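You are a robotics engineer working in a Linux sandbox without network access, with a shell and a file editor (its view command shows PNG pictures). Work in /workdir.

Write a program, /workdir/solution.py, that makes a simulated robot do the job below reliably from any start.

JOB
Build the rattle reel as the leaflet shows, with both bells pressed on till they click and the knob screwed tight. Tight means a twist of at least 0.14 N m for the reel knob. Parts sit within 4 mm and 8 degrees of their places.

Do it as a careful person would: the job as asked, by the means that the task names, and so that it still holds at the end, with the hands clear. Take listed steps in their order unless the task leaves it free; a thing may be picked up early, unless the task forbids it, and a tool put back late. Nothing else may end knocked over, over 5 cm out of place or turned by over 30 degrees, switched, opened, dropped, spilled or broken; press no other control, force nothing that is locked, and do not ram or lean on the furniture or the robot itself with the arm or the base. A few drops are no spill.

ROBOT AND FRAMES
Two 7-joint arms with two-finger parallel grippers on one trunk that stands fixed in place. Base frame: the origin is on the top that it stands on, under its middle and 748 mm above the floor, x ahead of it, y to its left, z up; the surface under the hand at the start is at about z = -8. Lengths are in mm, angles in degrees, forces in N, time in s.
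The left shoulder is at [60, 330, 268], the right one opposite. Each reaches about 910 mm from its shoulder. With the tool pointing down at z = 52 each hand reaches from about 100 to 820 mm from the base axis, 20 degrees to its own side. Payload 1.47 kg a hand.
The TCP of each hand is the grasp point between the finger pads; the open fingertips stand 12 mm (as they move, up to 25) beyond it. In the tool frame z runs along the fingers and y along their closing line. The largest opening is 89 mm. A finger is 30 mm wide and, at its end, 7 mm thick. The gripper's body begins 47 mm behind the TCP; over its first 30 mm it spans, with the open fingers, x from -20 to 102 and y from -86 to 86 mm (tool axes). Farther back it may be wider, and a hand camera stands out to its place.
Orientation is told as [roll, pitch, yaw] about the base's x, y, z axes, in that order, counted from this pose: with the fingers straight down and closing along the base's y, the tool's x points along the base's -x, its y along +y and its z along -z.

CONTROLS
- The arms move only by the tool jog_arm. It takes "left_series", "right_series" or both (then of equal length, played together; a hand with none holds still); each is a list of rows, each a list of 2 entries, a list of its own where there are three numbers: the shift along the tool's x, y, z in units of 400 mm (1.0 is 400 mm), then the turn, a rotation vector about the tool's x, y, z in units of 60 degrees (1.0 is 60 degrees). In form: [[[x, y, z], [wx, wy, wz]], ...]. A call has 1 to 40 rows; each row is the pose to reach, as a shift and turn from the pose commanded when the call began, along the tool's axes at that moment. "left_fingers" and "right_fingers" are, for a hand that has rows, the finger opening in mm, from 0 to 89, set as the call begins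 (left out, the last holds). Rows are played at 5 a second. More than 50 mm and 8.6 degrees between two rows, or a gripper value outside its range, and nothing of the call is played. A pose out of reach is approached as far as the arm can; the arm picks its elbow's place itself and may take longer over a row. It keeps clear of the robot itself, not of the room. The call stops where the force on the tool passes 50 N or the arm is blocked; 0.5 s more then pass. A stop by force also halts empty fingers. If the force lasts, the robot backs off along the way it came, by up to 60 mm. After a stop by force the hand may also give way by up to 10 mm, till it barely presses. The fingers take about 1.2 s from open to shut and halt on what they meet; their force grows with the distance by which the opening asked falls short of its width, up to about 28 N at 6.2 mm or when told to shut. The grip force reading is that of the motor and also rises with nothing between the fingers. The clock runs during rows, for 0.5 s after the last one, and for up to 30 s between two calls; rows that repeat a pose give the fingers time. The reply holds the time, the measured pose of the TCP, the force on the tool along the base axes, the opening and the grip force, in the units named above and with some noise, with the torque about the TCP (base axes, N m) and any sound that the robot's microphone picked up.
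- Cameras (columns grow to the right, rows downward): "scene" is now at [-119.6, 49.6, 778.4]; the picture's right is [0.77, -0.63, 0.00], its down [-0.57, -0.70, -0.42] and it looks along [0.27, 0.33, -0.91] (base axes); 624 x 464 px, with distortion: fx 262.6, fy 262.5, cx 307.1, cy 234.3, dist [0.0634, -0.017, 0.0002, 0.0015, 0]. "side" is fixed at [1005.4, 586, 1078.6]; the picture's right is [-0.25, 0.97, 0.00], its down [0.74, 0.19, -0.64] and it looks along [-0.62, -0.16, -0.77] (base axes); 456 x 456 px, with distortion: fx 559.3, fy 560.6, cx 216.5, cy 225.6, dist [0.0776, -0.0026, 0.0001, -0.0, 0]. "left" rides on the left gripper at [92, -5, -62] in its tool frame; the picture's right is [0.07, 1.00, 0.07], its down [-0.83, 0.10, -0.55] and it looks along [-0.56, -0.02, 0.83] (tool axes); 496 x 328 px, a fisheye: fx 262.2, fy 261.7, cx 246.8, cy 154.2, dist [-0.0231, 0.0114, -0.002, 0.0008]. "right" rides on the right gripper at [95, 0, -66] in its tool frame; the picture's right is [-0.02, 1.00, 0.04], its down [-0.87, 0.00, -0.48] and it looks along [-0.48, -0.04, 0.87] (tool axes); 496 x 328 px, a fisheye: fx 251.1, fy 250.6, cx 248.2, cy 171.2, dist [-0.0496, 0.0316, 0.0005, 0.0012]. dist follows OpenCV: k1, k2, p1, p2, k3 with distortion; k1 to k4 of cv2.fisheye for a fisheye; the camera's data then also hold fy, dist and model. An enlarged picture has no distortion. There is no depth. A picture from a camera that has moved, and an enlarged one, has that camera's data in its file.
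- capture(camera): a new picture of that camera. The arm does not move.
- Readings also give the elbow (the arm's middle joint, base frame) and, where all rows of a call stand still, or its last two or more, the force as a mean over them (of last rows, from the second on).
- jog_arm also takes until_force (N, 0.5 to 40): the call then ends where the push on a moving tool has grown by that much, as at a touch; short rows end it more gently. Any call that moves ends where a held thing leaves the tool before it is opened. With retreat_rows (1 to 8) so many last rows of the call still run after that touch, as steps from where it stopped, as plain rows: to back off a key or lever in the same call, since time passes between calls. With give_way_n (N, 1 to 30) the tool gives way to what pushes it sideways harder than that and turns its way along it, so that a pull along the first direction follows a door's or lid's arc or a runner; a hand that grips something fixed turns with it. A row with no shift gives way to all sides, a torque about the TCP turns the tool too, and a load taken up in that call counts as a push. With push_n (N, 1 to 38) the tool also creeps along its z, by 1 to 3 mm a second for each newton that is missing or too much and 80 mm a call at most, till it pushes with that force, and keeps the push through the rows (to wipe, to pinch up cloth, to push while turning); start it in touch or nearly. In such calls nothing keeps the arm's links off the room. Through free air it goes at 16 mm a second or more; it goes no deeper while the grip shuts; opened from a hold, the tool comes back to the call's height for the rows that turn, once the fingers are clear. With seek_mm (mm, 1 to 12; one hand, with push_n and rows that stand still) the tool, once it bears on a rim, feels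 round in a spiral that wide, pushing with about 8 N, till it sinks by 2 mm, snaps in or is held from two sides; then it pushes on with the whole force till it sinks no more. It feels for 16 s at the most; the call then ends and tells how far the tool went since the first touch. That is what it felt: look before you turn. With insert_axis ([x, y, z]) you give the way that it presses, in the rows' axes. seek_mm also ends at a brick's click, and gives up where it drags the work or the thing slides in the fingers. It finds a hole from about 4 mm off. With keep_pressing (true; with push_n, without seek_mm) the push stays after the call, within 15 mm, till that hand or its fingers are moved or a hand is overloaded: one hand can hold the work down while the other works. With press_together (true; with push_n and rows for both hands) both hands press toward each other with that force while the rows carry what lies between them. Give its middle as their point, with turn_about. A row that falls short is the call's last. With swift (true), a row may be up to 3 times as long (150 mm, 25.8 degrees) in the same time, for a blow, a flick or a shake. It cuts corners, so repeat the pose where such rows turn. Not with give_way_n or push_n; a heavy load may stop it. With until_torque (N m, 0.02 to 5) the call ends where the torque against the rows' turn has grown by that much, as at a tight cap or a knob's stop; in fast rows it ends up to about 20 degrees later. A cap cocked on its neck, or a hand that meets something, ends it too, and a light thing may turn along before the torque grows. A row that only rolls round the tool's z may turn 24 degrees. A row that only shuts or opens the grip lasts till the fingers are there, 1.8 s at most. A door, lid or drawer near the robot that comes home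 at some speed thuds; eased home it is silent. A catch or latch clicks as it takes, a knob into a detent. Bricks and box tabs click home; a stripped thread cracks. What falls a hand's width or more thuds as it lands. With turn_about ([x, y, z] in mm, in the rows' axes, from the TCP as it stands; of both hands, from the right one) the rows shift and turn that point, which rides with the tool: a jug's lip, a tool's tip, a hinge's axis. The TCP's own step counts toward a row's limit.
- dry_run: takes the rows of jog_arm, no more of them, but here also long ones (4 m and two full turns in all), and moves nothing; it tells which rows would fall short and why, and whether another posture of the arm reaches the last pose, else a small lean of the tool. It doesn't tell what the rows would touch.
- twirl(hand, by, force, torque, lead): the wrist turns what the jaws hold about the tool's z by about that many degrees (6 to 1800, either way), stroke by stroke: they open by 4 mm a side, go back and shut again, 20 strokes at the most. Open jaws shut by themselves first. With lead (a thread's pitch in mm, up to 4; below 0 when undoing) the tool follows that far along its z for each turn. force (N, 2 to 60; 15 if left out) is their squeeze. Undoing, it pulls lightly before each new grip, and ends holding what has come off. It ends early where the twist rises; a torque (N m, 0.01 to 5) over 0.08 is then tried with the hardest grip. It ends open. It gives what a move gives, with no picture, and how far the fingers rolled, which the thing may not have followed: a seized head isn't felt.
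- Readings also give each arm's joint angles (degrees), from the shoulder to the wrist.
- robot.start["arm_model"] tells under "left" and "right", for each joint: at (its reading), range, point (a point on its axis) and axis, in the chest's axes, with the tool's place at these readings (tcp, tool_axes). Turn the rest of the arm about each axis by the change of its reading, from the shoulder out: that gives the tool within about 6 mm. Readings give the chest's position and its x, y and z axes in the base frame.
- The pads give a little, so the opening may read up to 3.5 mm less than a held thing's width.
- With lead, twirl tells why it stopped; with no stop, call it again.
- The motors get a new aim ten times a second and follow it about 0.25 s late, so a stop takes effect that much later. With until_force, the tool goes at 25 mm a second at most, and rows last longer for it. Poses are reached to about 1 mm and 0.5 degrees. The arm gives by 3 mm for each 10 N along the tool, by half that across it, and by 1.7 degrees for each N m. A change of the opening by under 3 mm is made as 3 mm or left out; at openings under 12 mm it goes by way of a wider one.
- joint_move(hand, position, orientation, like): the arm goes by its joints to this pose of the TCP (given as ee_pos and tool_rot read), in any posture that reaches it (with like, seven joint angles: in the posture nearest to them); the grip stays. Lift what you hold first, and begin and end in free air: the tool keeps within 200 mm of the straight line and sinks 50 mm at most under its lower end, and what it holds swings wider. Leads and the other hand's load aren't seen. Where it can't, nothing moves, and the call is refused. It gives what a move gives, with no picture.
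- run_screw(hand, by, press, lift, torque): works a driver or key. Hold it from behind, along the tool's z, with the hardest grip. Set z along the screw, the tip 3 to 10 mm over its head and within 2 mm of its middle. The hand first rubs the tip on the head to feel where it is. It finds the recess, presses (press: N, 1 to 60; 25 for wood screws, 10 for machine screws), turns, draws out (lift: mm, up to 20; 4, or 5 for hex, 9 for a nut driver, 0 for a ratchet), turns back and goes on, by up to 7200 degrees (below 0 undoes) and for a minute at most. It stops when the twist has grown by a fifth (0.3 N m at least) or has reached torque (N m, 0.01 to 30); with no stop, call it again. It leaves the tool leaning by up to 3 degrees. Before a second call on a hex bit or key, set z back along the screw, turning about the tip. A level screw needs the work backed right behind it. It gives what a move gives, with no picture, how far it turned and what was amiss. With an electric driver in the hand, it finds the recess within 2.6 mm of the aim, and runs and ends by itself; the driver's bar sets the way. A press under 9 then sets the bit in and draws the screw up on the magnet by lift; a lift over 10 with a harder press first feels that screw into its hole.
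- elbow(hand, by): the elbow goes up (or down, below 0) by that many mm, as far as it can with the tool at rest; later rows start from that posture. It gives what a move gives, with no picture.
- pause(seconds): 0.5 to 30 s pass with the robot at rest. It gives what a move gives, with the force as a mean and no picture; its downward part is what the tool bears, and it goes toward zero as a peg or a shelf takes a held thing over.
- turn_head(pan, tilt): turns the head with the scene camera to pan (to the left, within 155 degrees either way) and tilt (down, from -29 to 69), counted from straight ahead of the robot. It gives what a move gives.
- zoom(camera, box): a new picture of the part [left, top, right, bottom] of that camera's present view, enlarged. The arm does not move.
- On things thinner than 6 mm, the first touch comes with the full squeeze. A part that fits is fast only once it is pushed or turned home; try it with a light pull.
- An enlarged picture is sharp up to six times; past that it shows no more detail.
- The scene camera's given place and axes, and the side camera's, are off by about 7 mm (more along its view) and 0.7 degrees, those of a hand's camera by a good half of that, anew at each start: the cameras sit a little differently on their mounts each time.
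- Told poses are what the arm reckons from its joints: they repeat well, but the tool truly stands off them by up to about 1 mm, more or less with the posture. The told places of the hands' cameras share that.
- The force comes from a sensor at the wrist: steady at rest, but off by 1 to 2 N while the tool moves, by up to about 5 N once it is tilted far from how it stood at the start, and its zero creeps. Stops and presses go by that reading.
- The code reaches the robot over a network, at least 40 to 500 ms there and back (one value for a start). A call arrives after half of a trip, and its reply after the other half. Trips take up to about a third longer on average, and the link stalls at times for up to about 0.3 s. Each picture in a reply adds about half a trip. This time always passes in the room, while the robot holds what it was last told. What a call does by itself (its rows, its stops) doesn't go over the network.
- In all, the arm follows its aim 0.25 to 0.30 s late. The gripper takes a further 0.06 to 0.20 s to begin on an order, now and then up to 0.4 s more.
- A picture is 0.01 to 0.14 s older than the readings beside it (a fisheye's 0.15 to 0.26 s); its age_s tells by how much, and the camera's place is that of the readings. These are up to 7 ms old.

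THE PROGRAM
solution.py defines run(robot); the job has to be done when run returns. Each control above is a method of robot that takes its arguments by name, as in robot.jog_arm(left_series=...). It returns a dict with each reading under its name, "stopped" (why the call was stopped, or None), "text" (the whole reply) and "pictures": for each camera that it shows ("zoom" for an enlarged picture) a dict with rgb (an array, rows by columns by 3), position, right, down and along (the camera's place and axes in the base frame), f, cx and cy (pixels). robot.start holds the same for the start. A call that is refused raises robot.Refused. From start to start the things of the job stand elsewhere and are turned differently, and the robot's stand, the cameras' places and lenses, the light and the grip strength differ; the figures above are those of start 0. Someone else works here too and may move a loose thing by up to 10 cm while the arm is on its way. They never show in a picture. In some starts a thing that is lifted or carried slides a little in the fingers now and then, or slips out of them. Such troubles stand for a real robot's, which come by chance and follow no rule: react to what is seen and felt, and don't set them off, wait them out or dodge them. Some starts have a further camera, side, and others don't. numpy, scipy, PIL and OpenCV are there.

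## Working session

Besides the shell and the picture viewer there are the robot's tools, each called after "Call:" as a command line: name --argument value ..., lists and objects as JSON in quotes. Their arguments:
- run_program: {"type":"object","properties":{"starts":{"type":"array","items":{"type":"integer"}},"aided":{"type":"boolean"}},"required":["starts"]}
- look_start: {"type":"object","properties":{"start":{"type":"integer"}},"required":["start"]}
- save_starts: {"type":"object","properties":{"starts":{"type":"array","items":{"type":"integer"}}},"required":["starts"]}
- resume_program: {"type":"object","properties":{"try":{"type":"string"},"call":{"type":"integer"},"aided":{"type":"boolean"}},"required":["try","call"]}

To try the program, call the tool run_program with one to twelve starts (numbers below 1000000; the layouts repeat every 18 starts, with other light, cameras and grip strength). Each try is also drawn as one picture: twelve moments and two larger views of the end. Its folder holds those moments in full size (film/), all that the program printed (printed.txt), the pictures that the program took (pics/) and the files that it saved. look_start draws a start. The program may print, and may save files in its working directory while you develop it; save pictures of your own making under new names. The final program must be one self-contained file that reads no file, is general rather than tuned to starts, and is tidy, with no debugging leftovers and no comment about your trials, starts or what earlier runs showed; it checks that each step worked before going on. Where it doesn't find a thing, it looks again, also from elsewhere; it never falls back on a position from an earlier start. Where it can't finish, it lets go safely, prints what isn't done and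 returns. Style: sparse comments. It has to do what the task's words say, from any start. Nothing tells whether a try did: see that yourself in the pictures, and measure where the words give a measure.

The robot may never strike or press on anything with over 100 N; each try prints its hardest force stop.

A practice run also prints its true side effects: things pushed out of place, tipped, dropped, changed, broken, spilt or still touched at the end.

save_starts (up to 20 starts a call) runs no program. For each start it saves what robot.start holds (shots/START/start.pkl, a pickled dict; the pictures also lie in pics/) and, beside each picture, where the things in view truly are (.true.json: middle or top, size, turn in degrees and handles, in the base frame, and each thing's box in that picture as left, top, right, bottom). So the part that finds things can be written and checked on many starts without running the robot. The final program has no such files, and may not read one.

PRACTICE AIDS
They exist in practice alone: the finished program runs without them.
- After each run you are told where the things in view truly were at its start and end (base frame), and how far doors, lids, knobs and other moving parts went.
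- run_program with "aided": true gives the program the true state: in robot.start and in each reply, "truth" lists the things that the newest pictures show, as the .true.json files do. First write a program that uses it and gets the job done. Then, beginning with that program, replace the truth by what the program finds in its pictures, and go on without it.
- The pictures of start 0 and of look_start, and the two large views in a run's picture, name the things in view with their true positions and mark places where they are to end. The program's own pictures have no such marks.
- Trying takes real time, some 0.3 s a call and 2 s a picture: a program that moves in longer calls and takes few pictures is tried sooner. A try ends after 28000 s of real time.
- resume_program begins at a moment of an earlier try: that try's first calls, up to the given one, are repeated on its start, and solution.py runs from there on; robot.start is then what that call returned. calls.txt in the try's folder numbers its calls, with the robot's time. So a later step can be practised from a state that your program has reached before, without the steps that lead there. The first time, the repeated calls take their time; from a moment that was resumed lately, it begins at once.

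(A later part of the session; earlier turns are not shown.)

View /tmp/a.png

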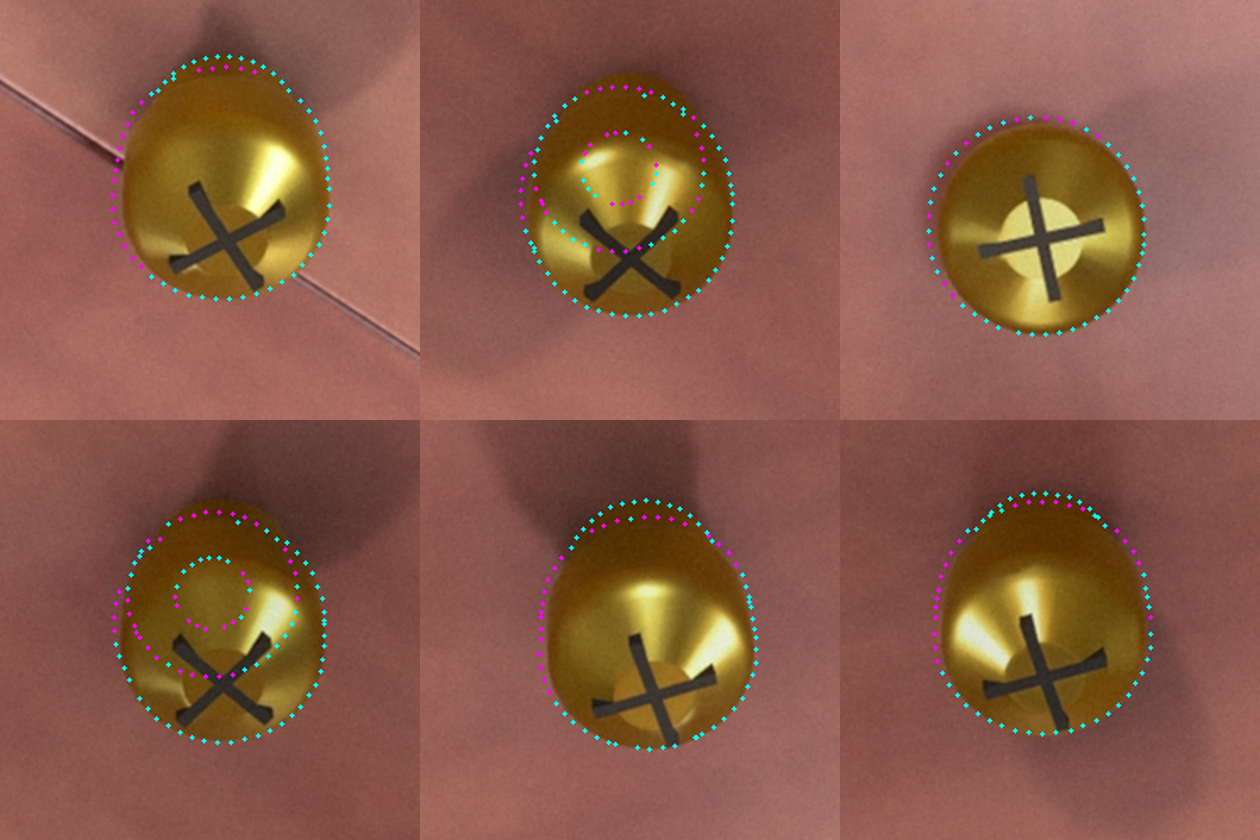

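```bash
cd /workdir && wc -l src/*.py && cat src/70_sight.py
```

```text
  114 src/10_geom.py
  133 src/20_shapes.py
  154 src/30_vision.py
  166 src/40_finding.py
   68 src/45_room.py
   90 src/50_arm.py
  326 src/60_hand.py
  378 src/70_sight.py
  520 src/80_job.py
    6 src/90_run.py
 1955 total
# ---------------------------------------------------------------- keeping track of the parts

# How each part can rest, the likeliest way first.
TILTS = {PLATE: [0], SPACER: [0, 90], PEGGED: [0], BELL: [94, 0, 75, 138], RUNG: [0, 90], COVER: [0], KNOB: [0, 56, 90, 180]}
CELL = 6

# For calibrating: points of the plate, and views of it (distance, the tool's lean, angles off the tool's axis).
MARKS = np.array([screw[:3] for screw in SCREWS] + [(0, 0, 120)], float)
PLATE_VIEWS = [(370, 20, 0, 25), (300, 0, 32, 15), (300, 10, -32, 15), (250, 0, 0, 25), (300, 45, 0, 40), (300, -15, 0, 15)]
SPARE_VIEWS = [(340, 40, 30, 25), (340, 40, -30, 25), (300, -45, 0, 10), (430, 35, 0, 40), (480, 55, 0, 25)]


def resting_tilt(part):
    return min(TILTS[part.shape], key=lambda tilt: abs(tilt - part.pose.tilt))


def likelihood(fit):
    return fit.score - 0.03 * TILTS[fit.shape].index(resting_tilt(fit))


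class Sight:
    def __init__(self, rig):
        self.rig, self.room = rig, rig.room
        self.growth, self.scene_error = 0.035, np.zeros(3)
        self.scouted, self.mirages, self.stands = [], [], []
        self.cells = np.full((MAP_SIZE[1] // CELL, MAP_SIZE[0] // CELL), np.nan)
        rows, columns = np.indices(self.cells.shape) * CELL + CELL / 2
        self.places = np.dstack([columns, -rows]) + MAP_CORNER

    def loose(self, shape):
        return sorted((p for p in self.room.parts if p.shape is shape and not p.fitted), key=lambda p: -p.merit)

    def fitted(self, *shapes):
        return [p for p in self.room.parts if p.fitted and p.shape in (shapes or KIT)]

    @property
    def plate(self):
        return (self.fitted(PLATE) or self.loose(PLATE))[0]

    def survey(self):
        """Looks over the whole table from the head, with the arms out of the way."""
        for hand in self.rig.hands:
            hand.park()
        lens = self.rig.robot.start['pictures']['scene']
        extent = np.tile(lens['rgb'].shape[1::-1], 2)
        views = []
        for box in [(-9, -9, 9, 9)] + [(x, y, x + 0.86, y + 0.64) for x in (-0.82, -0.04) for y in (-0.68, -0.12)]:
            box = np.clip(np.tile([lens['cx'], lens['cy']], 2) + lens['f'] * np.array(box), 0, extent)
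            picture = self.rig.call('zoom', camera='scene', box=[int(a) for a in box])['pictures']['zoom']
            views.append(View(picture, camera_pose(picture) + self.scene_error))
            self.rig.mask(views[-1], 22)
        self.room.leaflets = find_leaflets(views[0], self.room.table) or self.room.leaflets
        self.scan(views)

    def scan(self, views):
        room = self.room
        for view in views:
            for leaflet in room.leaflets:
                for y, z in itertools.product(range(-225, 225, 75), range(-5, 315, 80)):
                    view.cover(leaflet(leaflet_points([y, y + 75], [z, z + 80])))
        above = Overhead(views, room.table)
        seen = cv2.resize(above.open, self.cells.shape[::-1], interpolation=cv2.INTER_AREA) > 0.99
        for part in self.fitted():
            above.cover(part.pose(np.vstack([part.shape.hull(8), Z * (part.shape.height + 20)]) * room.size))
        shown = [p for p in room.parts if not p.fitted and above.shows(p.pose(p.shape.hull(15))) == 1]
        kinds = [(shape, tilt) for shape in KIT if len(self.fitted(shape)) < KIT[shape] for tilt in TILTS[shape]]
        found = above.parts(kinds, room.size, self.growth)
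        for new in found:
            new.merit -= 0.15 * sum(self.same(new, mirage, 25) for mirage in self.mirages)
        found = [next((p for p in room.parts if p.merit == 1 and self.same(p, new, 10)), new) for new in found if new.merit > 0.4]
        room.parts[:] = found + [p for p in room.parts if p.fitted or p not in shown and all(
            norm(room.middle(p) - room.middle(new)) > 30 for new in found)]
        clutter = above.clutter() * cv2.erode(above.open, round_kernel(4))
        self.cells[seen] = cv2.resize(clutter, self.cells.shape[::-1], interpolation=cv2.INTER_AREA)[seen]
        self.index_clutter()

    def same(self, a, b, within):
        return a.shape is b.shape and norm(self.room.middle(a) - self.room.middle(b)) < within

    def index_clutter(self):
        spots = self.places[self.cells > 0.25]
        self.room.clutter = cKDTree(spots) if len(spots) else None

    def viewpoints(self, hand, point, distances, leans, aside=0, inward=25, unlike=()):
        """Costs and postures from which the hand's camera sees the point at these angles off the tool's axis."""
        ray = turn(Y * -inward) @ turn(X * aside) @ Z
        tracks = [[Pose(point - R @ (hand.camera.p + distance * ray), R)] for distance in distances
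                  for R in (leaning(yaw, lean) for lean in leans for yaw in range(0, 360, 20))]
        cost, q = hand.appraise(tracks, hand.opening)
        sight_lines = np.linspace(point, [tool(hand.camera.p) for tool, in tracks], 24)
        cost += np.clip(15 - self.room.mast_distance(sight_lines), 0, 15).sum(0) / 10
        for old in unlike:
            cost += [2.5 * np.exp(-(wrap(tool.yaw - old.yaw) / 60) ** 2) for tool, in tracks]
        return cost + np.repeat(np.arange(len(tracks) // 18), 18) / 2, q

    def approach(self, point, distances, unlike=()):
        """Takes the handier camera to look down on the point."""
        return self.rig.send(lambda hand: self.viewpoints(hand, point, distances, (20, 0, 45), unlike=unlike))[0]

    def scout(self, point):
        """Looks over the table round the point from a hand."""
        self.scouted.append(point)
        with contextlib.suppress(Trouble):
            hand = self.approach(self.room.spot(point), (430, 360))
            views = [hand.look(self.room.spot(point) + side * hand.pose.R[:, 1], 235) for side in (-130, 130)]
            for view in views:
                self.rig.mask(view, 12)
            self.scan(views)

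    def unexplored(self, point, radius):
        """Whether some of the free table round the point has been in no picture yet."""
        spots = self.places[np.isnan(self.cells) & (norm(self.places - point[:2]) < radius)]
        return self.free(spots, 25).sum() > 30 and all(norm(point - old) > 120 for old in self.scouted)

    def free(self, spots, spare):
        """Which of these places the robot and the leaflets leave free."""
        P = np.insert(spots, 2, self.room.table + 5, -1)
        return np.min([spots[..., 0] + 30, *self.room.distances(P, self.room.parts)], 0) > spare

    def need(self, shape):
        """The loose parts of this shape; hunts for them all over the table if none is known."""
        tried = []
        while not self.loose(shape):
            if len(tried) == 7:
                raise Stuck(f'no {shape.name} is to be seen')
            centre = np.mean([p.pose.p[:2] for p in self.room.parts] + [[300, 0]], 0)
            hope = (0.1 + np.isnan(self.cells)) * np.exp(-(norm(self.places - centre) / 500) ** 2) * self.free(self.places, 0)
            for place in tried:
                hope *= 1 - np.exp(-(norm(self.places - place) / 200) ** 2)
            tried.append(self.places.reshape(-1, 2)[blur(hope, 60 / CELL).argmax()])
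            self.scout(self.room.spot(tried[-1]))
            if len(tried) == 3 and not self.loose(shape):
                self.survey()
            if len(tried) == 4 and self.fitted():
                self.search_reel(shape)
        return self.loose(shape)[:KIT[shape] - len(self.fitted(shape))]

    def search_reel(self, shape):
        """Looks from all sides for a part that has fallen on the reel, on the plate or right beside it."""
        middle, tools = self.plate.pose(30 * Z), []
        while len(tools) < 3 and sum(p.shape is shape and p.merit > 0.62 for p in self.room.parts) < KIT[shape]:
            view = self.approach(middle, (320, 380), tools).look(middle, 140)
            tools.append(view.tool)
            for part in self.fitted(shape):
                view.cover(part.pose(shape.hull(2) * self.room.size))
            stray = Part(shape, self.plate.pose)
            if self.locate(view, stray, 120, 0.45):
                self.room.parts.append(stray)

    def seek(self, part):
        """Gives up the part's supposed place and looks all round it."""
        self.room.parts.remove(part)
        self.scout(part.pose.p)
        if any(norm(part.pose.p - plate.pose.p) < 170 for plate in self.fitted(PLATE)):
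            self.search_reel(part.shape)

    def dismiss(self, part):
        self.mirages.append(part)
        self.seek(part)
        raise Trouble(f'the {part.shape.name} is not where it seemed to be')

    def confirm(self, part):
        try:
            hand = self.approach(self.room.middle(part), (230, 320))
        except Trouble:
            self.dismiss(part)
        else:
            self.inspect(hand, part)

    def inspect(self, hand, part):
        """Measures a loose part in a close-up; looks round the place if it isn't there."""
        view = hand.look(self.room.middle(part), max(part.shape.radius, part.shape.height / 2) + 26)
        if not self.locate(view, part, 22, 0.42):
            self.dismiss(part)

    def locate(self, view, part, reach, least):
        """Finds how the part lies, within `reach` of where it was thought to be; tells whether it did."""
        room, shape, size = self.room, part.shape, self.room.size
        middle, rough = room.middle(part), [part.pose] if abs(part.pose.tilt - resting_tilt(part)) < 1 else []
        ray = middle - view.camera.p
        others = [(p.shape, p.pose) for p in self.fitted() if norm(p.pose.p - middle) < 130]
        for floor, tilt in itertools.product(room.floors(middle, reach), TILTS[shape]):
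            spot = np.r_[(middle + ray * (floor - room.foot(part)) / ray[2])[:2], floor]
            found = view.search(shape, shape.rests(tilt, spot, size), size, reach, step=0.8 + reach / 120)[:5]
            rough += [pose for _, pose in found if floor in room.floors(pose(shape.middle), 3)]
        fits = []
        for pose in rough:
            turns = range(-8, 9, 2) if shape.period or pose.tilt % 180 else [0]
            poses = [pose.turned(turn(Z * yaw), pose(shape.middle)) for yaw in turns]
            fits.append(Fit(shape, view, view.search(shape, poses, size, 2.1, step=0.7)[0][1], size, FLAT, others=others))
        for fit, shift in itertools.product(sorted(fits, key=likelihood)[-2:], grid(2.5, 2.5)):
            fits.append(Fit(shape, view, fit.pose + shift, size, FLAT, others=others))
        best = max(fits, key=likelihood)
        propped = Fit(shape, view, best.pose, size, [3, 3, 2, 12, 12, 8], 4, others=others)
        if shape in DISCS and propped.score < 0.6:
            propped = view.aslant(shape, room.spot(middle), size, min(reach, 90), others)
        if propped.score > max(best.score + 0.15, 0.52) and angle(propped.pose.axis, best.pose.axis) > 5:
            best = propped
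        if best.score < least or not looks_like(shape, view, best.pose, size, 0.3 * (best.score < 0.6)):
            return False
        if shape is SPACER and best.pose.axis @ part.pose.axis < -0.5:
            best.pose = best.pose.turned(turn(180 * Z), best.pose(shape.middle * size))
        part.pose, part.merit = view.best_quarter(shape, best.pose, size) if shape is PEGGED else best.pose, 1.0
        self.stands.append(part.pose.p)
        room.parts[:] = [p for p in room.parts if p is part or p.fitted or norm(room.middle(p) - room.middle(part)) > 18]
        return True

    def find_plate(self, view, guess, reach, yaws=(0,)):
        room = self.room
        sizes = room.size + self.growth * np.array([-1.3, -0.2, 0.9]) if self.growth else [room.size]
        poses = [guess @ Pose(R=turn(Z * yaw)) for yaw in yaws]
        tries = [(*view.search(PLATE, poses, size, reach, self.on_plate(guess), 2 + reach / 100)[0], size) for size in sizes]
        _, pose, size = max(tries, key=lambda t: t[0])
        for span in (6, 1.5):
            fit = Fit(PLATE, view, pose, size, [5, 5, 8, 1, 1, 3], span, others=self.on_plate(pose))
            pose = fit.pose
        return fit

    def level(self, pose):
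        return Pose(self.room.spot(pose.p), turn(Z * pose.yaw))

    def secure_plate(self):
        """Finds the plate from a hand, at first and whenever it has been moved."""
        plate = (self.fitted(PLATE) or self.need(PLATE))[0]
        hand = self.approach(plate.pose(30 * Z), (430, 360))
        view = hand.look(plate.pose(30 * Z), 220)
        fit = self.find_plate(view, plate.pose, 32, range(-6, 7, 3))
        if fit.score < 0.4:
            fit = self.find_plate(view, plate.pose, 120, range(-60, 61, 4))
        if fit.score < 0.4 and len(self.fitted()) < 2:
            self.dismiss(plate)
        if fit.score < 0.4:
            self.lose_plate()
        if hand.calibrated:
            self.move_plate(self.level(fit.pose))
        else:
            self.calibrate(hand, self.level(fit.pose))

    def calibrate(self, hand, guess):
        """Finds how the hand's camera sits, the kit's size and the table's height, from views of the plate."""
        room, eye, tools, sightings = self.room, hand.camera.p, [], []
        for distance, lean, *angles in itertools.chain(PLATE_VIEWS, (spare for spare in SPARE_VIEWS if len(tools) < 6)):
            cost, q = self.viewpoints(hand, guess(30 * Z), (distance, distance + 50), (lean, lean / 2 + 10), *angles, tools[-2:])
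            if hand.visit(cost + hand.effort(q), q) is not None:
                view = hand.look(guess(30 * Z), 125)
                tools.append(view.tool)
                fit = self.find_plate(view, guess, 24)
                if fit.score > 0.35:
                    sightings.append((view.tool, (view.tool.inv(fit.pose(MARKS * fit.size)) - eye) / fit.size))
        hand.reluctance += 10
        if len(tools) < 4:
            raise NoWay(f'the {hand.side} hand gets too few views of the plate')
        camera, plate, size = self.adjust(eye, guess, sightings)
        if self.growth:
            camera, plate, size = self.adjust(eye, guess, sightings, self.feel(hand, plate(Z * PLATE.height * size)))
            self.correct(plate.p - self.plate.pose.p)
            room.table, room.size, self.growth = plate.p[2], size, 0.0
        self.stands.append(plate.p)
        hand.mount, hand.calibrated = camera @ Pose(-eye), True
        self.move_plate(plate)

    def adjust(self, eye, guess, sightings, top=None):
        """The camera's pose, the plate's and the size that agree best with the sightings and the felt top of the axle."""
        spread = np.array([4, 4, 5, 0.5, 0.5, 0.5, 9, 9, 0.5 + 240 * self.growth, 0.1, 0.1, 3, self.growth])

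        def unpack(x):
            x = x * spread
            plate, size = guess @ Pose(x[6:9], turn(x[9:12])), self.room.size + x[12]
            if top is not None:
                plate.p[2] = top - PLATE.height * size
            return Pose(eye + x[:3], turn(x[3:6])), plate, size

        def misses(x):
            camera, plate, size = unpack(x)
            return np.r_[np.ravel([(tool @ camera)(rays * size) - plate(MARKS * size) for tool, rays in sightings]) / 0.6, x]

        rough = least_squares(misses, np.zeros(13), loss='soft_l1', f_scale=2)
        solution = least_squares(misses, rough.x, loss='cauchy', f_scale=3)
        if (abs(solution.fun[:-13]).reshape(-1, MARKS.size).max(1) < 5).sum() < 4:
            self.lose_plate()
        return unpack(solution.x)

    def feel(self, hand, top):
        """The height of the axle's top, by a light touch with the shut fingers."""
        tools = [Pose(top + Z * finger_tip(0), leaning(yaw, 0)) for yaw in range(0, 360, 20)]
        cost, q = hand.appraise([[tool + 40 * Z, tool] for tool in tools], 0, [self.plate])
        if (which := hand.visit(cost + hand.effort(q), q)) is None:
            return None
        hand.fingers(0)
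        if hand.lower(tools[which] + 8 * Z) and not hand.shift(-15 * Z, 1, until_force=3):
            for _ in range(4):
                hand.shift(hand.bear(4, hand.pose.p))
        felt = hand.pose.p[2] - finger_tip(0) if hand.push > 2 else None
        hand.shift(40 * Z)
        hand.fingers(50)
        return felt

    def correct(self, error):
        """Shifts what the head has seen by the error that it made on the plate."""
        error = error if norm(error[:2]) < 32 else error * Z
        self.scene_error, self.places = error, self.places + error[:2]
        self.room.leaflets = [leaflet + error for leaflet in self.room.leaflets]
        for part in self.room.parts:
            part.pose += error
        self.index_clutter()

    def on_plate(self, pose):
        """What has been fitted, as it would stand with the plate in this pose."""
        return [(p.shape, pose @ self.plate.pose.inv @ p.pose) for p in self.fitted() if p.shape is not PLATE]

    def move_plate(self, pose):
        plate, change = self.plate, pose @ self.plate.pose.inv
        plate.fitted, plate.merit = True, 1.0
        for part in self.fitted():
            part.pose = change @ part.pose

    def lose_plate(self):
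        self.plate.merit = 0.9
        raise Trouble('the plate is not where it was')

    def watch_reel(self, hand):
        """Measures the plate and the turn of the reel on it."""
        room, plate = self.room, self.plate
        view = hand.look(plate.pose(45 * Z), 105)
        if hand.load:
            view.cover((view.tool @ hand.grip)(hand.load.shape.hull(3) * room.size))
        poses = [self.level(plate.pose) @ Pose(R=turn(Z * yaw)) for yaw in range(-9, 10, 3)]
        _, pose = view.search(PLATE, poses, room.size, 9, self.on_plate(plate.pose))[0]
        fit = Fit(PLATE, view, pose, room.size, [3, 3, 0.7, 0.2, 0.2, 3], 4, others=self.on_plate(pose))
        if fit.score < 0.35:
            self.lose_plate()
        self.move_plate(fit.pose)
        if turning := self.fitted(PEGGED, BELL, RUNG, COVER):
            disc = self.fitted(PEGGED)[0].pose
            reel = joined([(p.shape, disc.inv @ p.pose) for p in turning], room.size)
            seat = plate.pose @ Pose(Z * SEAT[PEGGED] * room.size, turn(Z * (disc.yaw - plate.pose.yaw)))
            poses = [seat @ Pose(R=turn(Z * yaw)) for yaw in range(-44, 45, 4)]
            tries = [seat] + [pose for _, pose in view.search(reel, poses, room.size, 0)[:2]]
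            fits = [Fit(reel, view, pose, room.size, [0.5, 0.5, 0.3, 0.5, 0.5, 3], others=[(PLATE, plate.pose)]) for pose in tries]
            best = max(fits, key=lambda f: f.score + 0.02 * (f is fits[0]))
            if best.score > 0.4:
                if not self.fitted(COVER):  # the cover hides the bells, and all quarter turns look alike
                    best.pose = view.best_quarter(reel, best.pose, room.size, [(PLATE, plate.pose)])
                for part in turning:
                    part.pose = best.pose @ disc.inv @ part.pose
        return view

    def watch_load(self, hand):
        """Measures the part in the fingers, and takes note if it has slid since the last look."""
        size, shape = self.room.size, hand.load.shape
        view = hand.look((hand.pose @ hand.grip)(shape.middle), max(shape.radius, shape.height / 2) + 14)
        before, axes = view.tool @ (hand.shown or hand.grip), view.tool.R
        pads = view.tool(Z * (finger_tip(hand.opening) - 8))
        tries = [before] + [before + axes @ shift for shift in (3 * Z, 6 * Z, -3 * Z, 4 * X, -4 * X)]
        tries += [before.turned(turn(axes[:, 1] * lean), pads) for lean in (-16, -8, 8, 16)]
        tries += [before @ Pose(R=turn(Z * yaw)) for yaw in range(-28, 29, 4) if shape.period]
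        fits = [Fit(shape, view, pose, size, [3, 0.5, 3, 0.7, 4, 2], 2, axes=axes) for pose in tries]
        best = max(fits, key=lambda fit: fit.score + 0.04 * (fit is fits[0]))
        moved = norm(view.project(best.pose(best.points * size)) - view.project(before(best.points * size)))
        if best.score > 0.45:
            if np.percentile(moved, 90) / view.pixels_per_mm(pads) > (1.2 if hand.shown else 2.5):
                hand.grip, hand.shown = view.tool.inv @ best.pose @ before.inv @ view.tool @ hand.grip, None
            hand.shown = hand.shown or view.tool.inv @ best.pose

    def check_seat(self, part, hand=None):
        """Makes sure that a part sits where it was fitted, from other sides if in doubt."""
        tools = []
        while len(tools) < 3:
            view = self.watch_reel(hand or self.approach(self.room.middle(part), (260, 320), tools))
            others = [(p.shape, p.pose) for p in self.fitted() if p is not part]
            fit = Fit(part.shape, view, part.pose, self.room.size, [0.5, 0.5, 2.5, 1, 1, 1], 3, others=others)
            if fit.score > 0.4 and abs(fit.pose.p[2] - part.pose.p[2]) < 4.5:
                part.merit = 1.0
                return
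            hand, tools = None, tools + [view.tool]
        self.dismiss(part)
```

```bash
cd /workdir && cat src/20_shapes.py src/30_vision.py && cat /tmp/t248.py
```

```text
# ---------------------------------------------------------------- the kit, at full size

class Shape:
    """Turned bodies (x, y, outline as radius and height), flat circles (x, y, z, radius, facing) and a board."""

    def __init__(self, name, bodies, circles=(), board=None, period=None):
        self.name, self.circles, self.board, self.period = name, list(circles), board, period
        self.bodies = [(x, y, np.array(outline, float)) for x, y, outline in bodies]
        self.height = max(o[:, 1].max() for _, _, o in self.bodies)
        self.radius = np.hypot(*board[:2]) if board else self.bodies[0][2][:, 0].max()
        self.middle = Z * (board[2] if board else self.height / 2)

    def inside(self, P, skin=0.25):
        hit = np.zeros(P.shape[:-1], bool)
        for x, y, o in self.bodies:
            z = o[:, 1] + 1e-4 * np.arange(len(o))
            r = np.minimum(np.interp(P[..., 2] + skin, z, o[:, 0], 0, 0), np.interp(P[..., 2] - skin, z, o[:, 0], 0, 0))
            hit |= np.hypot(P[..., 0] - x, P[..., 1] - y) < r - skin
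        if self.board:
            a, b, h = self.board
            hit |= (abs(P - h / 2 * Z) < np.array([a, b, h / 2]) - skin).all(-1)
        return hit

    def distance(self, P):
        gap = box_distance(P, (0, 0, self.board[2] / 2), np.multiply(self.board, (1, 1, 0.5))) if self.board else np.inf
        for x, y, o in self.bodies:
            flat = np.stack([np.hypot(P[..., 0] - x, P[..., 1] - y), P[..., 2]], -1)
            for (r0, z0), (r1, z1) in zip(o, o[1:]):
                gap = np.minimum(gap, box_distance(flat, (0, (z0 + z1) / 2), (max(r0, r1), (z1 - z0) / 2)))
        return gap

    def hull(self, spare=0.0):
        """Points round the board, or else round the main body."""
        if self.board:
            return np.array(list(itertools.product((-1, 1), (-1, 1), (0, 1)))) * np.add(self.board, (spare, spare, 0))
        ring = compass(np.arange(0, 360, 30))
        return np.vstack([(r + spare) * ring + (z + spare * (2 * z / self.height - 1)) * Z for r, z in self.bodies[0][2]])

    def rests(self, tilt, spot, size):
        """Its poses, every way round, when it lies at this tilt with its middle over the spot."""
        yaws = np.arange(0, 360, 15) if tilt % 180 else np.arange(0, self.period or 1, 400 / self.radius)
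        tipped = Pose(R=turn(Y * tilt))
        tipped += -size * (tipped(self.middle) * [1, 1, 0] + Z * tipped(self.hull())[:, 2].min())
        return [Pose(spot, turn(Z * yaw)) @ tipped for yaw in yaws]

    def hides(self, P, eye):
        steps = np.r_[0.8, 1.6, np.arange(2.5, max(2.2 * self.radius, 1.2 * self.height, 110), 2.5)]
        return self.inside(P[:, None] + unit(eye - P)[:, None] * steps[:, None]).any(1)

    def edges(self, eye, density=1.0):
        """Points and tangents of the edges and outlines that show from the eye."""
        points, tangents = [], []

        def ring(centre, r):
            out = compass(np.linspace(0, 360, 4 * max(2, round(3 * density * r ** 0.6)), endpoint=False))
            return centre + r * out, out

        def line(a, b):
            n = int(np.ceil(1.6 * density * norm(b - a) ** 0.65))
            points.append(a + (b - a) * ((np.arange(n) + 0.5) / n)[:, None])
            tangents.append(np.tile(unit(b - a), (n, 1)))

        for x, y, o in self.bodies:
            foot = np.array([x, y, 0.0])
            e = eye - foot
            step = np.diff(np.vstack([[0, o[0, 1]], o, [0, o[-1, 1]]]), axis=0)
            normals = unit(step[:, ::-1] * [1, -1])
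            for i, (r, z) in enumerate(o):
                P, out = ring(foot + z * Z, r)
                below, above = (((eye - P) * (n[0] * out + n[1] * Z)).sum(1) > 0 for n in normals[i:i + 2])
                keep = below | above if normals[i] @ normals[i + 1] < 0.66 else below ^ above
                points.append(P[keep])
                tangents.append(np.cross(Z, out[keep]))
                nr, nz = normals[i + 1]
                if nr > 0.01 and abs(c := (r - nz * (e[2] - z) / nr) / (norm(e[:2]) + 1e-9)) < 1:
                    for side in (-1, 1):
                        out = compass(heading(e) + side * np.degrees(np.arccos(c)))
                        line(foot + r * out + z * Z, foot + o[i + 1, 0] * out + o[i + 1, 1] * Z)
        for x, y, z, r, facing in self.circles:
            if (eye[2] - z) * facing > 0:
                P, out = ring(np.array([x, y, z]), r)
                points.append(P)
                tangents.append(np.cross(Z, out))
        if self.board:
            corners = np.array([[1, 1, 1], [-1, 1, 1], [-1, -1, 1], [1, -1, 1]]) * np.array(self.board, float)
            for a, b in zip(corners, np.roll(corners, 1, 0)):
                line(a, b)
        P, T = np.vstack(points), np.vstack(tangents)
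        shown = ~self.hides(P, eye)
        return P[shown], T[shown]


def joined(pieces, size):
    """One shape from upright (shape, pose) pieces."""
    bodies, circles = [], []
    for shape, pose in pieces:
        pose = Pose(pose.p / size, turn(Z * pose.yaw))
        bodies += [(*pose([x, y, 0])[:2], outline + [0, pose.p[2]]) for x, y, outline in shape.bodies]
        circles += [(*pose(c[:3]), *c[3:]) for c in shape.circles]
    return Shape('reel', bodies, circles)


def around(radius, degrees):
    return [tuple(radius * compass(a)[:2]) for a in degrees]


PEGS, STUDS = around(40, (0, 90, 180, 270)), around(33.3, (45, 225))
DISC = [(53, 0), (54, 1), (54, 9), (53.2, 9.6), (13, 10)]
SCREWS = [(x, y, 18, 4.25, 1) for x in (-70, 70) for y in (-45, 45)]

PLATE = Shape('wall plate', [(0, 0, [(4, 18), (4, 124.3), (3, 126.2)])], SCREWS + [(0, 0, 18, 20, 1)],
              board=(84.6, 59.6, 16.6), period=180)
SPACER = Shape('spacer', [(0, 0, [(13, 0), (13, 14)])], [(0, 0, 14, 4.6, 1), (0, 0, 0, 4.6, -1)])
PEGGED = Shape('pegged disc', [(0, 0, DISC + [(13, 30)])]
               + [(x, y, [(4, 10), (4, 17.2), (2, 20)]) for x, y in PEGS]
               + [(x, y, [(3, 10), (3, 14.2), (1.8, 15.9)]) for x, y in STUDS],
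               [(0, 0, 30, 4.6, 1), (0, 0, 0, 4.6, -1)], period=180)
BELL = Shape('bell', [(0, 0, [(8, 0), (8, 7.8), (9.9, 9.7), (10.5, 10.9), (10.5, 20), (9.6, 21.8), (4.1, 26.6)])],
             [(0, 0, 0, 3.5, -1)])
RUNG = Shape('rung', [(0, 0, [(9.5, 0), (9.5, 50), (4.6, 50), (4.6, 57.1), (2.1, 60.6)])], [(0, 0, 0, 4.6, -1)])
COVER = Shape('cover disc', [(0, 0, DISC + [(13, 26)])],
              [(0, 0, 26, 4.6, 1), (0, 0, 0, 4.6, -1)] + [(x, y, z, 5.2, s) for x, y in PEGS for z, s in ((10, 1), (0, -1))],
              period=90)
KNOB = Shape('knob', [(0, 0, [(9.5, 0), (9.5, 9), (15.9, 9), (15.9, 19.6)])])

DISCS = (PEGGED, COVER)
KIT = {PLATE: 1, SPACER: 1, PEGGED: 1, BELL: 2, RUNG: 4, COVER: 1, KNOB: 1}
SEAT = {SPACER: 18, PEGGED: 32, BELL: 42, RUNG: 42, COVER: 92, KNOB: 119}
DECK = {PLATE: 18, PEGGED: 10, RUNG: 60, COVER: 10}
WIDTH = {PLATE: 8, SPACER: 26, PEGGED: 26, BELL: 21, RUNG: 19, COVER: 26, KNOB: 32}
WAIST = {SPACER: 7, PEGGED: 22, BELL: 13.5, RUNG: 22, COVER: 20, KNOB: 14}


# ---------------------------------------------------------------- fitting shapes to pictures

OPPONENT = np.array([[0.33, 0.33, 0.33], [1.0, -1.0, 0.0], [0.4, 0.4, -0.8]], np.float32)


def sample(image, uv):
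    flat = np.clip(uv.reshape(-1, 2), -9, 9999).astype(np.float32)
    padded = np.vstack([flat, np.zeros((1024 - len(flat) % 1024, 2), np.float32)]).reshape(-1, 1024, 2)
    out = cv2.remap(image, padded, None, cv2.INTER_LINEAR)
    return out.reshape((-1,) + image.shape[2:])[:len(flat)].reshape(uv.shape[:-1] + image.shape[2:])


def blur(image, sigma):
    return cv2.GaussianBlur(image, (0, 0), sigma)


class View:
    """A pinhole picture; `open` marks the pixels that the robot doesn't cover."""

    def __init__(self, picture, camera, tool=None):
        self.rgb = np.asarray(picture['rgb'], np.float32)
        self.camera, self.tool = camera, tool
        self.f, self.centre = picture['f'], np.array([picture['cx'], picture['cy']])
        self.colour = blur(self.rgb @ OPPONENT.T, 0.8)
        self.open = np.zeros(self.rgb.shape[:2], np.float32)
        self.open[3:-3, 3:-3] = 1
        self.grains = {}

    def project(self, P):
        q = self.camera.inv(P)
        return q[..., :2] / np.maximum(q[..., 2:], 1) * self.f + self.centre

    def pixels_per_mm(self, point):
        return self.f / max(self.camera.inv(point)[2], 1)

    def paint(self, mask, corners, value):
        if self.camera.inv(corners)[:, 2].min() > 10:
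            cv2.fillConvexPoly(mask, cv2.convexHull(np.int32(self.project(corners).round())), value)

    def cover(self, corners):
        self.paint(self.open, corners, 0)

    def shows(self, points):
        return (sample(self.open, self.project(points)) > 0.99).mean()

    def patches(self, image, shape, pose, size):
        """The image's pixels within the shape's outline, and those round it."""
        marks = np.zeros(self.open.shape, np.uint8)
        for spare, mark in ((14, 2), (5, 0), (-2, 1)):
            self.paint(marks, pose(shape.hull(spare) * size), mark)
        x, y, w, h = cv2.boundingRect(marks)
        window = np.s_[y:y + h, x:x + w]
        return [image[window][(marks[window] == mark) & (self.open[window] > 0)] for mark in (1, 2)]

    def grain(self, sigma):
        """Edge strength (0 to 1) times the cosine and sine of twice the edge's direction."""
        if sigma not in self.grains:
            colour = blur(self.colour, sigma / 2)
            gx, gy = (cv2.Sobel(colour, -1, *d) * sigma / 8 / np.sqrt(colour[..., :1] + 15) for d in ((1, 0), (0, 1)))
            xx, yy, xy = (gx * gx).sum(2), (gy * gy).sum(2), (gx * gy).sum(2)
            self.grains[sigma] = blur(np.dstack([xx - yy, 2 * xy]) * (self.open / (xx + yy + 0.3 ** 2))[..., None], sigma / 2)
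        return self.grains[sigma]

    def search(self, shape, poses, size, reach, others=(), step=1.5):
        """Slides the shape in each pose up to `reach` mm over the table; (score, pose) pairs, the best first."""
        shifts = grid(reach, step)
        grain = self.grain(max(1, round(step * self.pixels_per_mm(poses[0].p) * 0.8)))
        found = []
        for pose in poses:
            P, _, n = self.outline(shape, pose, size, 0.5, others)
            wanted = np.c_[n[:, 0] ** 2 - n[:, 1] ** 2, 2 * n[:, 0] * n[:, 1]]
            score = np.einsum('spk,pk->s', sample(grain, self.project(pose(P * size) + shifts[:, None])), wanted)
            found.append((score.max() / (len(P) + 5), pose + shifts[score.argmax()]))
        return sorted(found, key=lambda f: -f[0])

    def aslant(self, disc, spot, size, reach, others=()):
        """The best fit of a disc that is propped on something near the spot."""
        bare, slack = Shape(disc.name, disc.bodies[:1], disc.circles[:1]), [3, 3, 3, 6, 6, 8]
        poses = [pose for tilt in (7, 14, 21, 28, 35) for pose in bare.rests(tilt, spot, size)]
        tries = self.search(bare, poses, size, reach, step=2)[:6]
        pose = max((Fit(bare, self, at, size, slack, 4, others=others) for _, at in tries), key=lambda fit: fit.score).pose
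        _, pose = self.search(disc, [pose @ Pose(R=turn(Z * yaw)) for yaw in range(0, disc.period, 4)], size, 0)[0]
        return Fit(disc, self, pose, size, slack, others=others)

    def best_quarter(self, shape, pose, size, others=()):
        """Of the pose and its quarter turns, the one that accounts for the most edges."""
        poses = [pose @ Pose(R=turn(Z * yaw)) for yaw in range(0, shape.period or 360, 90)]
        evidence = [(Fit(shape, self, at, size, [0] * 6, 1, others=others).support - 0.2).sum() for at in poses]
        evidence[0] += 4
        return poses[np.argmax(evidence)]

    def outline(self, shape, pose, size, density=1.0, others=()):
        """Edge points in the shape's frame, their pixels and their normals in the picture."""
        P, T = shape.edges(pose.inv(self.camera.p) / size, density)
        for other, at in others:
            shown = ~other.hides(at.inv(pose(P * size)) / size, at.inv(self.camera.p) / size)
            P, T = P[shown], T[shown]
        uv = self.project(pose(P * size))
        along = unit(self.project(pose((P + 0.1 * T) * size)) - uv)
        _, apart = np.unique((uv * density / self.pixels_per_mm(pose.p)).round() @ [1, 1e4], return_index=True)
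        return P[apart], uv[apart], along[apart, ::-1] * [1, -1]

    def match(self, shape, pose, size, reach, others=()):
        """For each edge point the likeliest edge of the picture within `reach` pixels, and its weight."""
        P, uv, n = self.outline(shape, pose, size, others=others)
        keep = sample(self.open, uv) > 0.99
        P, uv, n = P[keep], uv[keep], n[keep]
        offsets = np.arange(-np.ceil(reach) - 2, np.ceil(reach) + 2.1, 0.5)
        across = uv[:, None] + n[:, None] * offsets[:, None]
        side = (n[:, ::-1] * [1, -1])[:, None]
        strips = [sample(self.colour, across + k * side) for k in (-1.5, 0, 1.5)]
        mean = sum(strips) / 3
        slope = norm(mean[:, 2:] - mean[:, :-2])
        skew = norm(strips[2] - strips[0])[:, 2:-2] / 3
        left, mid, right = slope[:, :-2], slope[:, 1:-1], slope[:, 2:]
        peak = (mid >= left) & (mid > right) & (skew < 0.55 * mid) & (sample(self.open, across[:, 2:-2]) > 0.99)
        contrast = mid / np.sqrt(mean[:, 2:-2, 0] + 15)
        strength = peak * contrast ** 2 / (contrast ** 2 + 0.3 ** 2)
        where = offsets[2:-2] + 0.25 * (right - left) / np.maximum(2 * mid - left - right, 1e-6) * peak
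        best = np.arange(len(P)), (strength * np.exp(-1.2 * (where / reach) ** 2)).argmax(1)
        return P, uv + n * where[best][:, None], n, strength[best]


class Fit:
    """Moves a shape onto its edges. `slack` is how far it may shift (mm) and turn (degrees) along `axes`."""

    def __init__(self, shape, view, pose, size, slack, reach=2.0, axes=np.eye(3), others=(), growth=0.0):
        slack = np.r_[slack, growth]
        middle = pose(shape.middle * size)

        def moved(x):
            x = x * slack
            return pose.turned(turn(axes @ x[3:6]), middle) + axes @ x[:3], size + x[6]

        def misses(x):
            at, grown = moved(x)
            return ((view.project(at(P * grown)) - uv) * normals).sum(1)

        x = np.zeros(7)
        scale = view.pixels_per_mm(middle)
        last = max(2.0, 0.5 * scale)
        for span in np.geomspace(max(1.25 * last, reach * scale), last, 5):
            P, uv, normals, strength = view.match(shape, *moved(x), span, others)
            r = misses(x)
            J = np.stack([(misses(x + 1e-3 * e) - r) / 1e-3 for e in np.eye(7)], 1)
            for _ in range(4):
                w = strength / (1 + (r / (0.35 * span)) ** 2) ** 2 / (0.6 * span) ** 2
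                step = -np.linalg.solve(J.T @ (J * w[:, None]) + np.eye(7), J.T @ (w * r) + x)
                x, r = x + step, r + J @ step
        self.shape, self.points, (self.pose, self.size) = shape, P, moved(x)
        self.support = strength * np.exp(-(r / (0.75 * last)) ** 2)
        self.score = self.support.sum() / (len(r) + 10)


import sys, json; sys.path.insert(0,'tools')
import numpy as np, cv2, types
from PIL import Image
import lib
from lib import *
from mont import mont
P='runs/039_start248/pics/'
def view(i):
    d=json.load(open(P+f'{i}_zoom.json')); d['rgb']=np.array(Image.open(P+f'{i}_zoom.png').convert('RGB'))
    return View(d,camera_pose(d))
room=Room(0);room.size=.94;room.table=-10.3
sg=Sight(types.SimpleNamespace(room=room))
ims=[]
_l=lib.looks_like
_max=max
def spy(shape,view,pose,size,glint=.3):
    paint,ground=view.patches(view.rgb,shape,pose,size)
    print('   colour',np.median(paint,0)+8,len(paint),glint,_l(shape,view,pose,size,glint));return _l(shape,view,pose,size,glint)
lib.looks_like=spy
F=lib.Fit;made=[]
class G(F):
    def __init__(s,*a,**k):F.__init__(s,*a,**k);made.append(s)
lib.Fit=G
for i in (176,276,281,285,293,328):
    v=view(i);made.clear()
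    ray=v.camera.R@np.r_[np.array(v.rgb.shape[1::-1])/2-v.centre,v.f]
    p=v.camera.p+ray*(2.2-v.camera.p[2])/ray[2]
    part=Part(BELL,Pose(room.spot(p)));room.parts[:]=[part]
    ok=sg.locate(v,part,22,.42)
    top=sorted(made,key=likelihood)[::-1][:3]
    print(i,ok,[(round(f.score,2),round(f.pose.tilt)) for f in top],'first',round(made[0].score,2))
    im=v.rgb[...,::-1].astype(np.uint8).copy();g=top[0]
    for u,s in zip(v.project(g.pose(g.points*room.size)),g.support): cv2.circle(im,tuple(np.int32(u.round())),1,(255,255,0) if s>.2 else (255,0,255),-1)
    h=im.shape[0];ims.append(im[h//4:3*h//4,h//4:3*h//4])
mont(ims,'/tmp/a.png',3,420)
```

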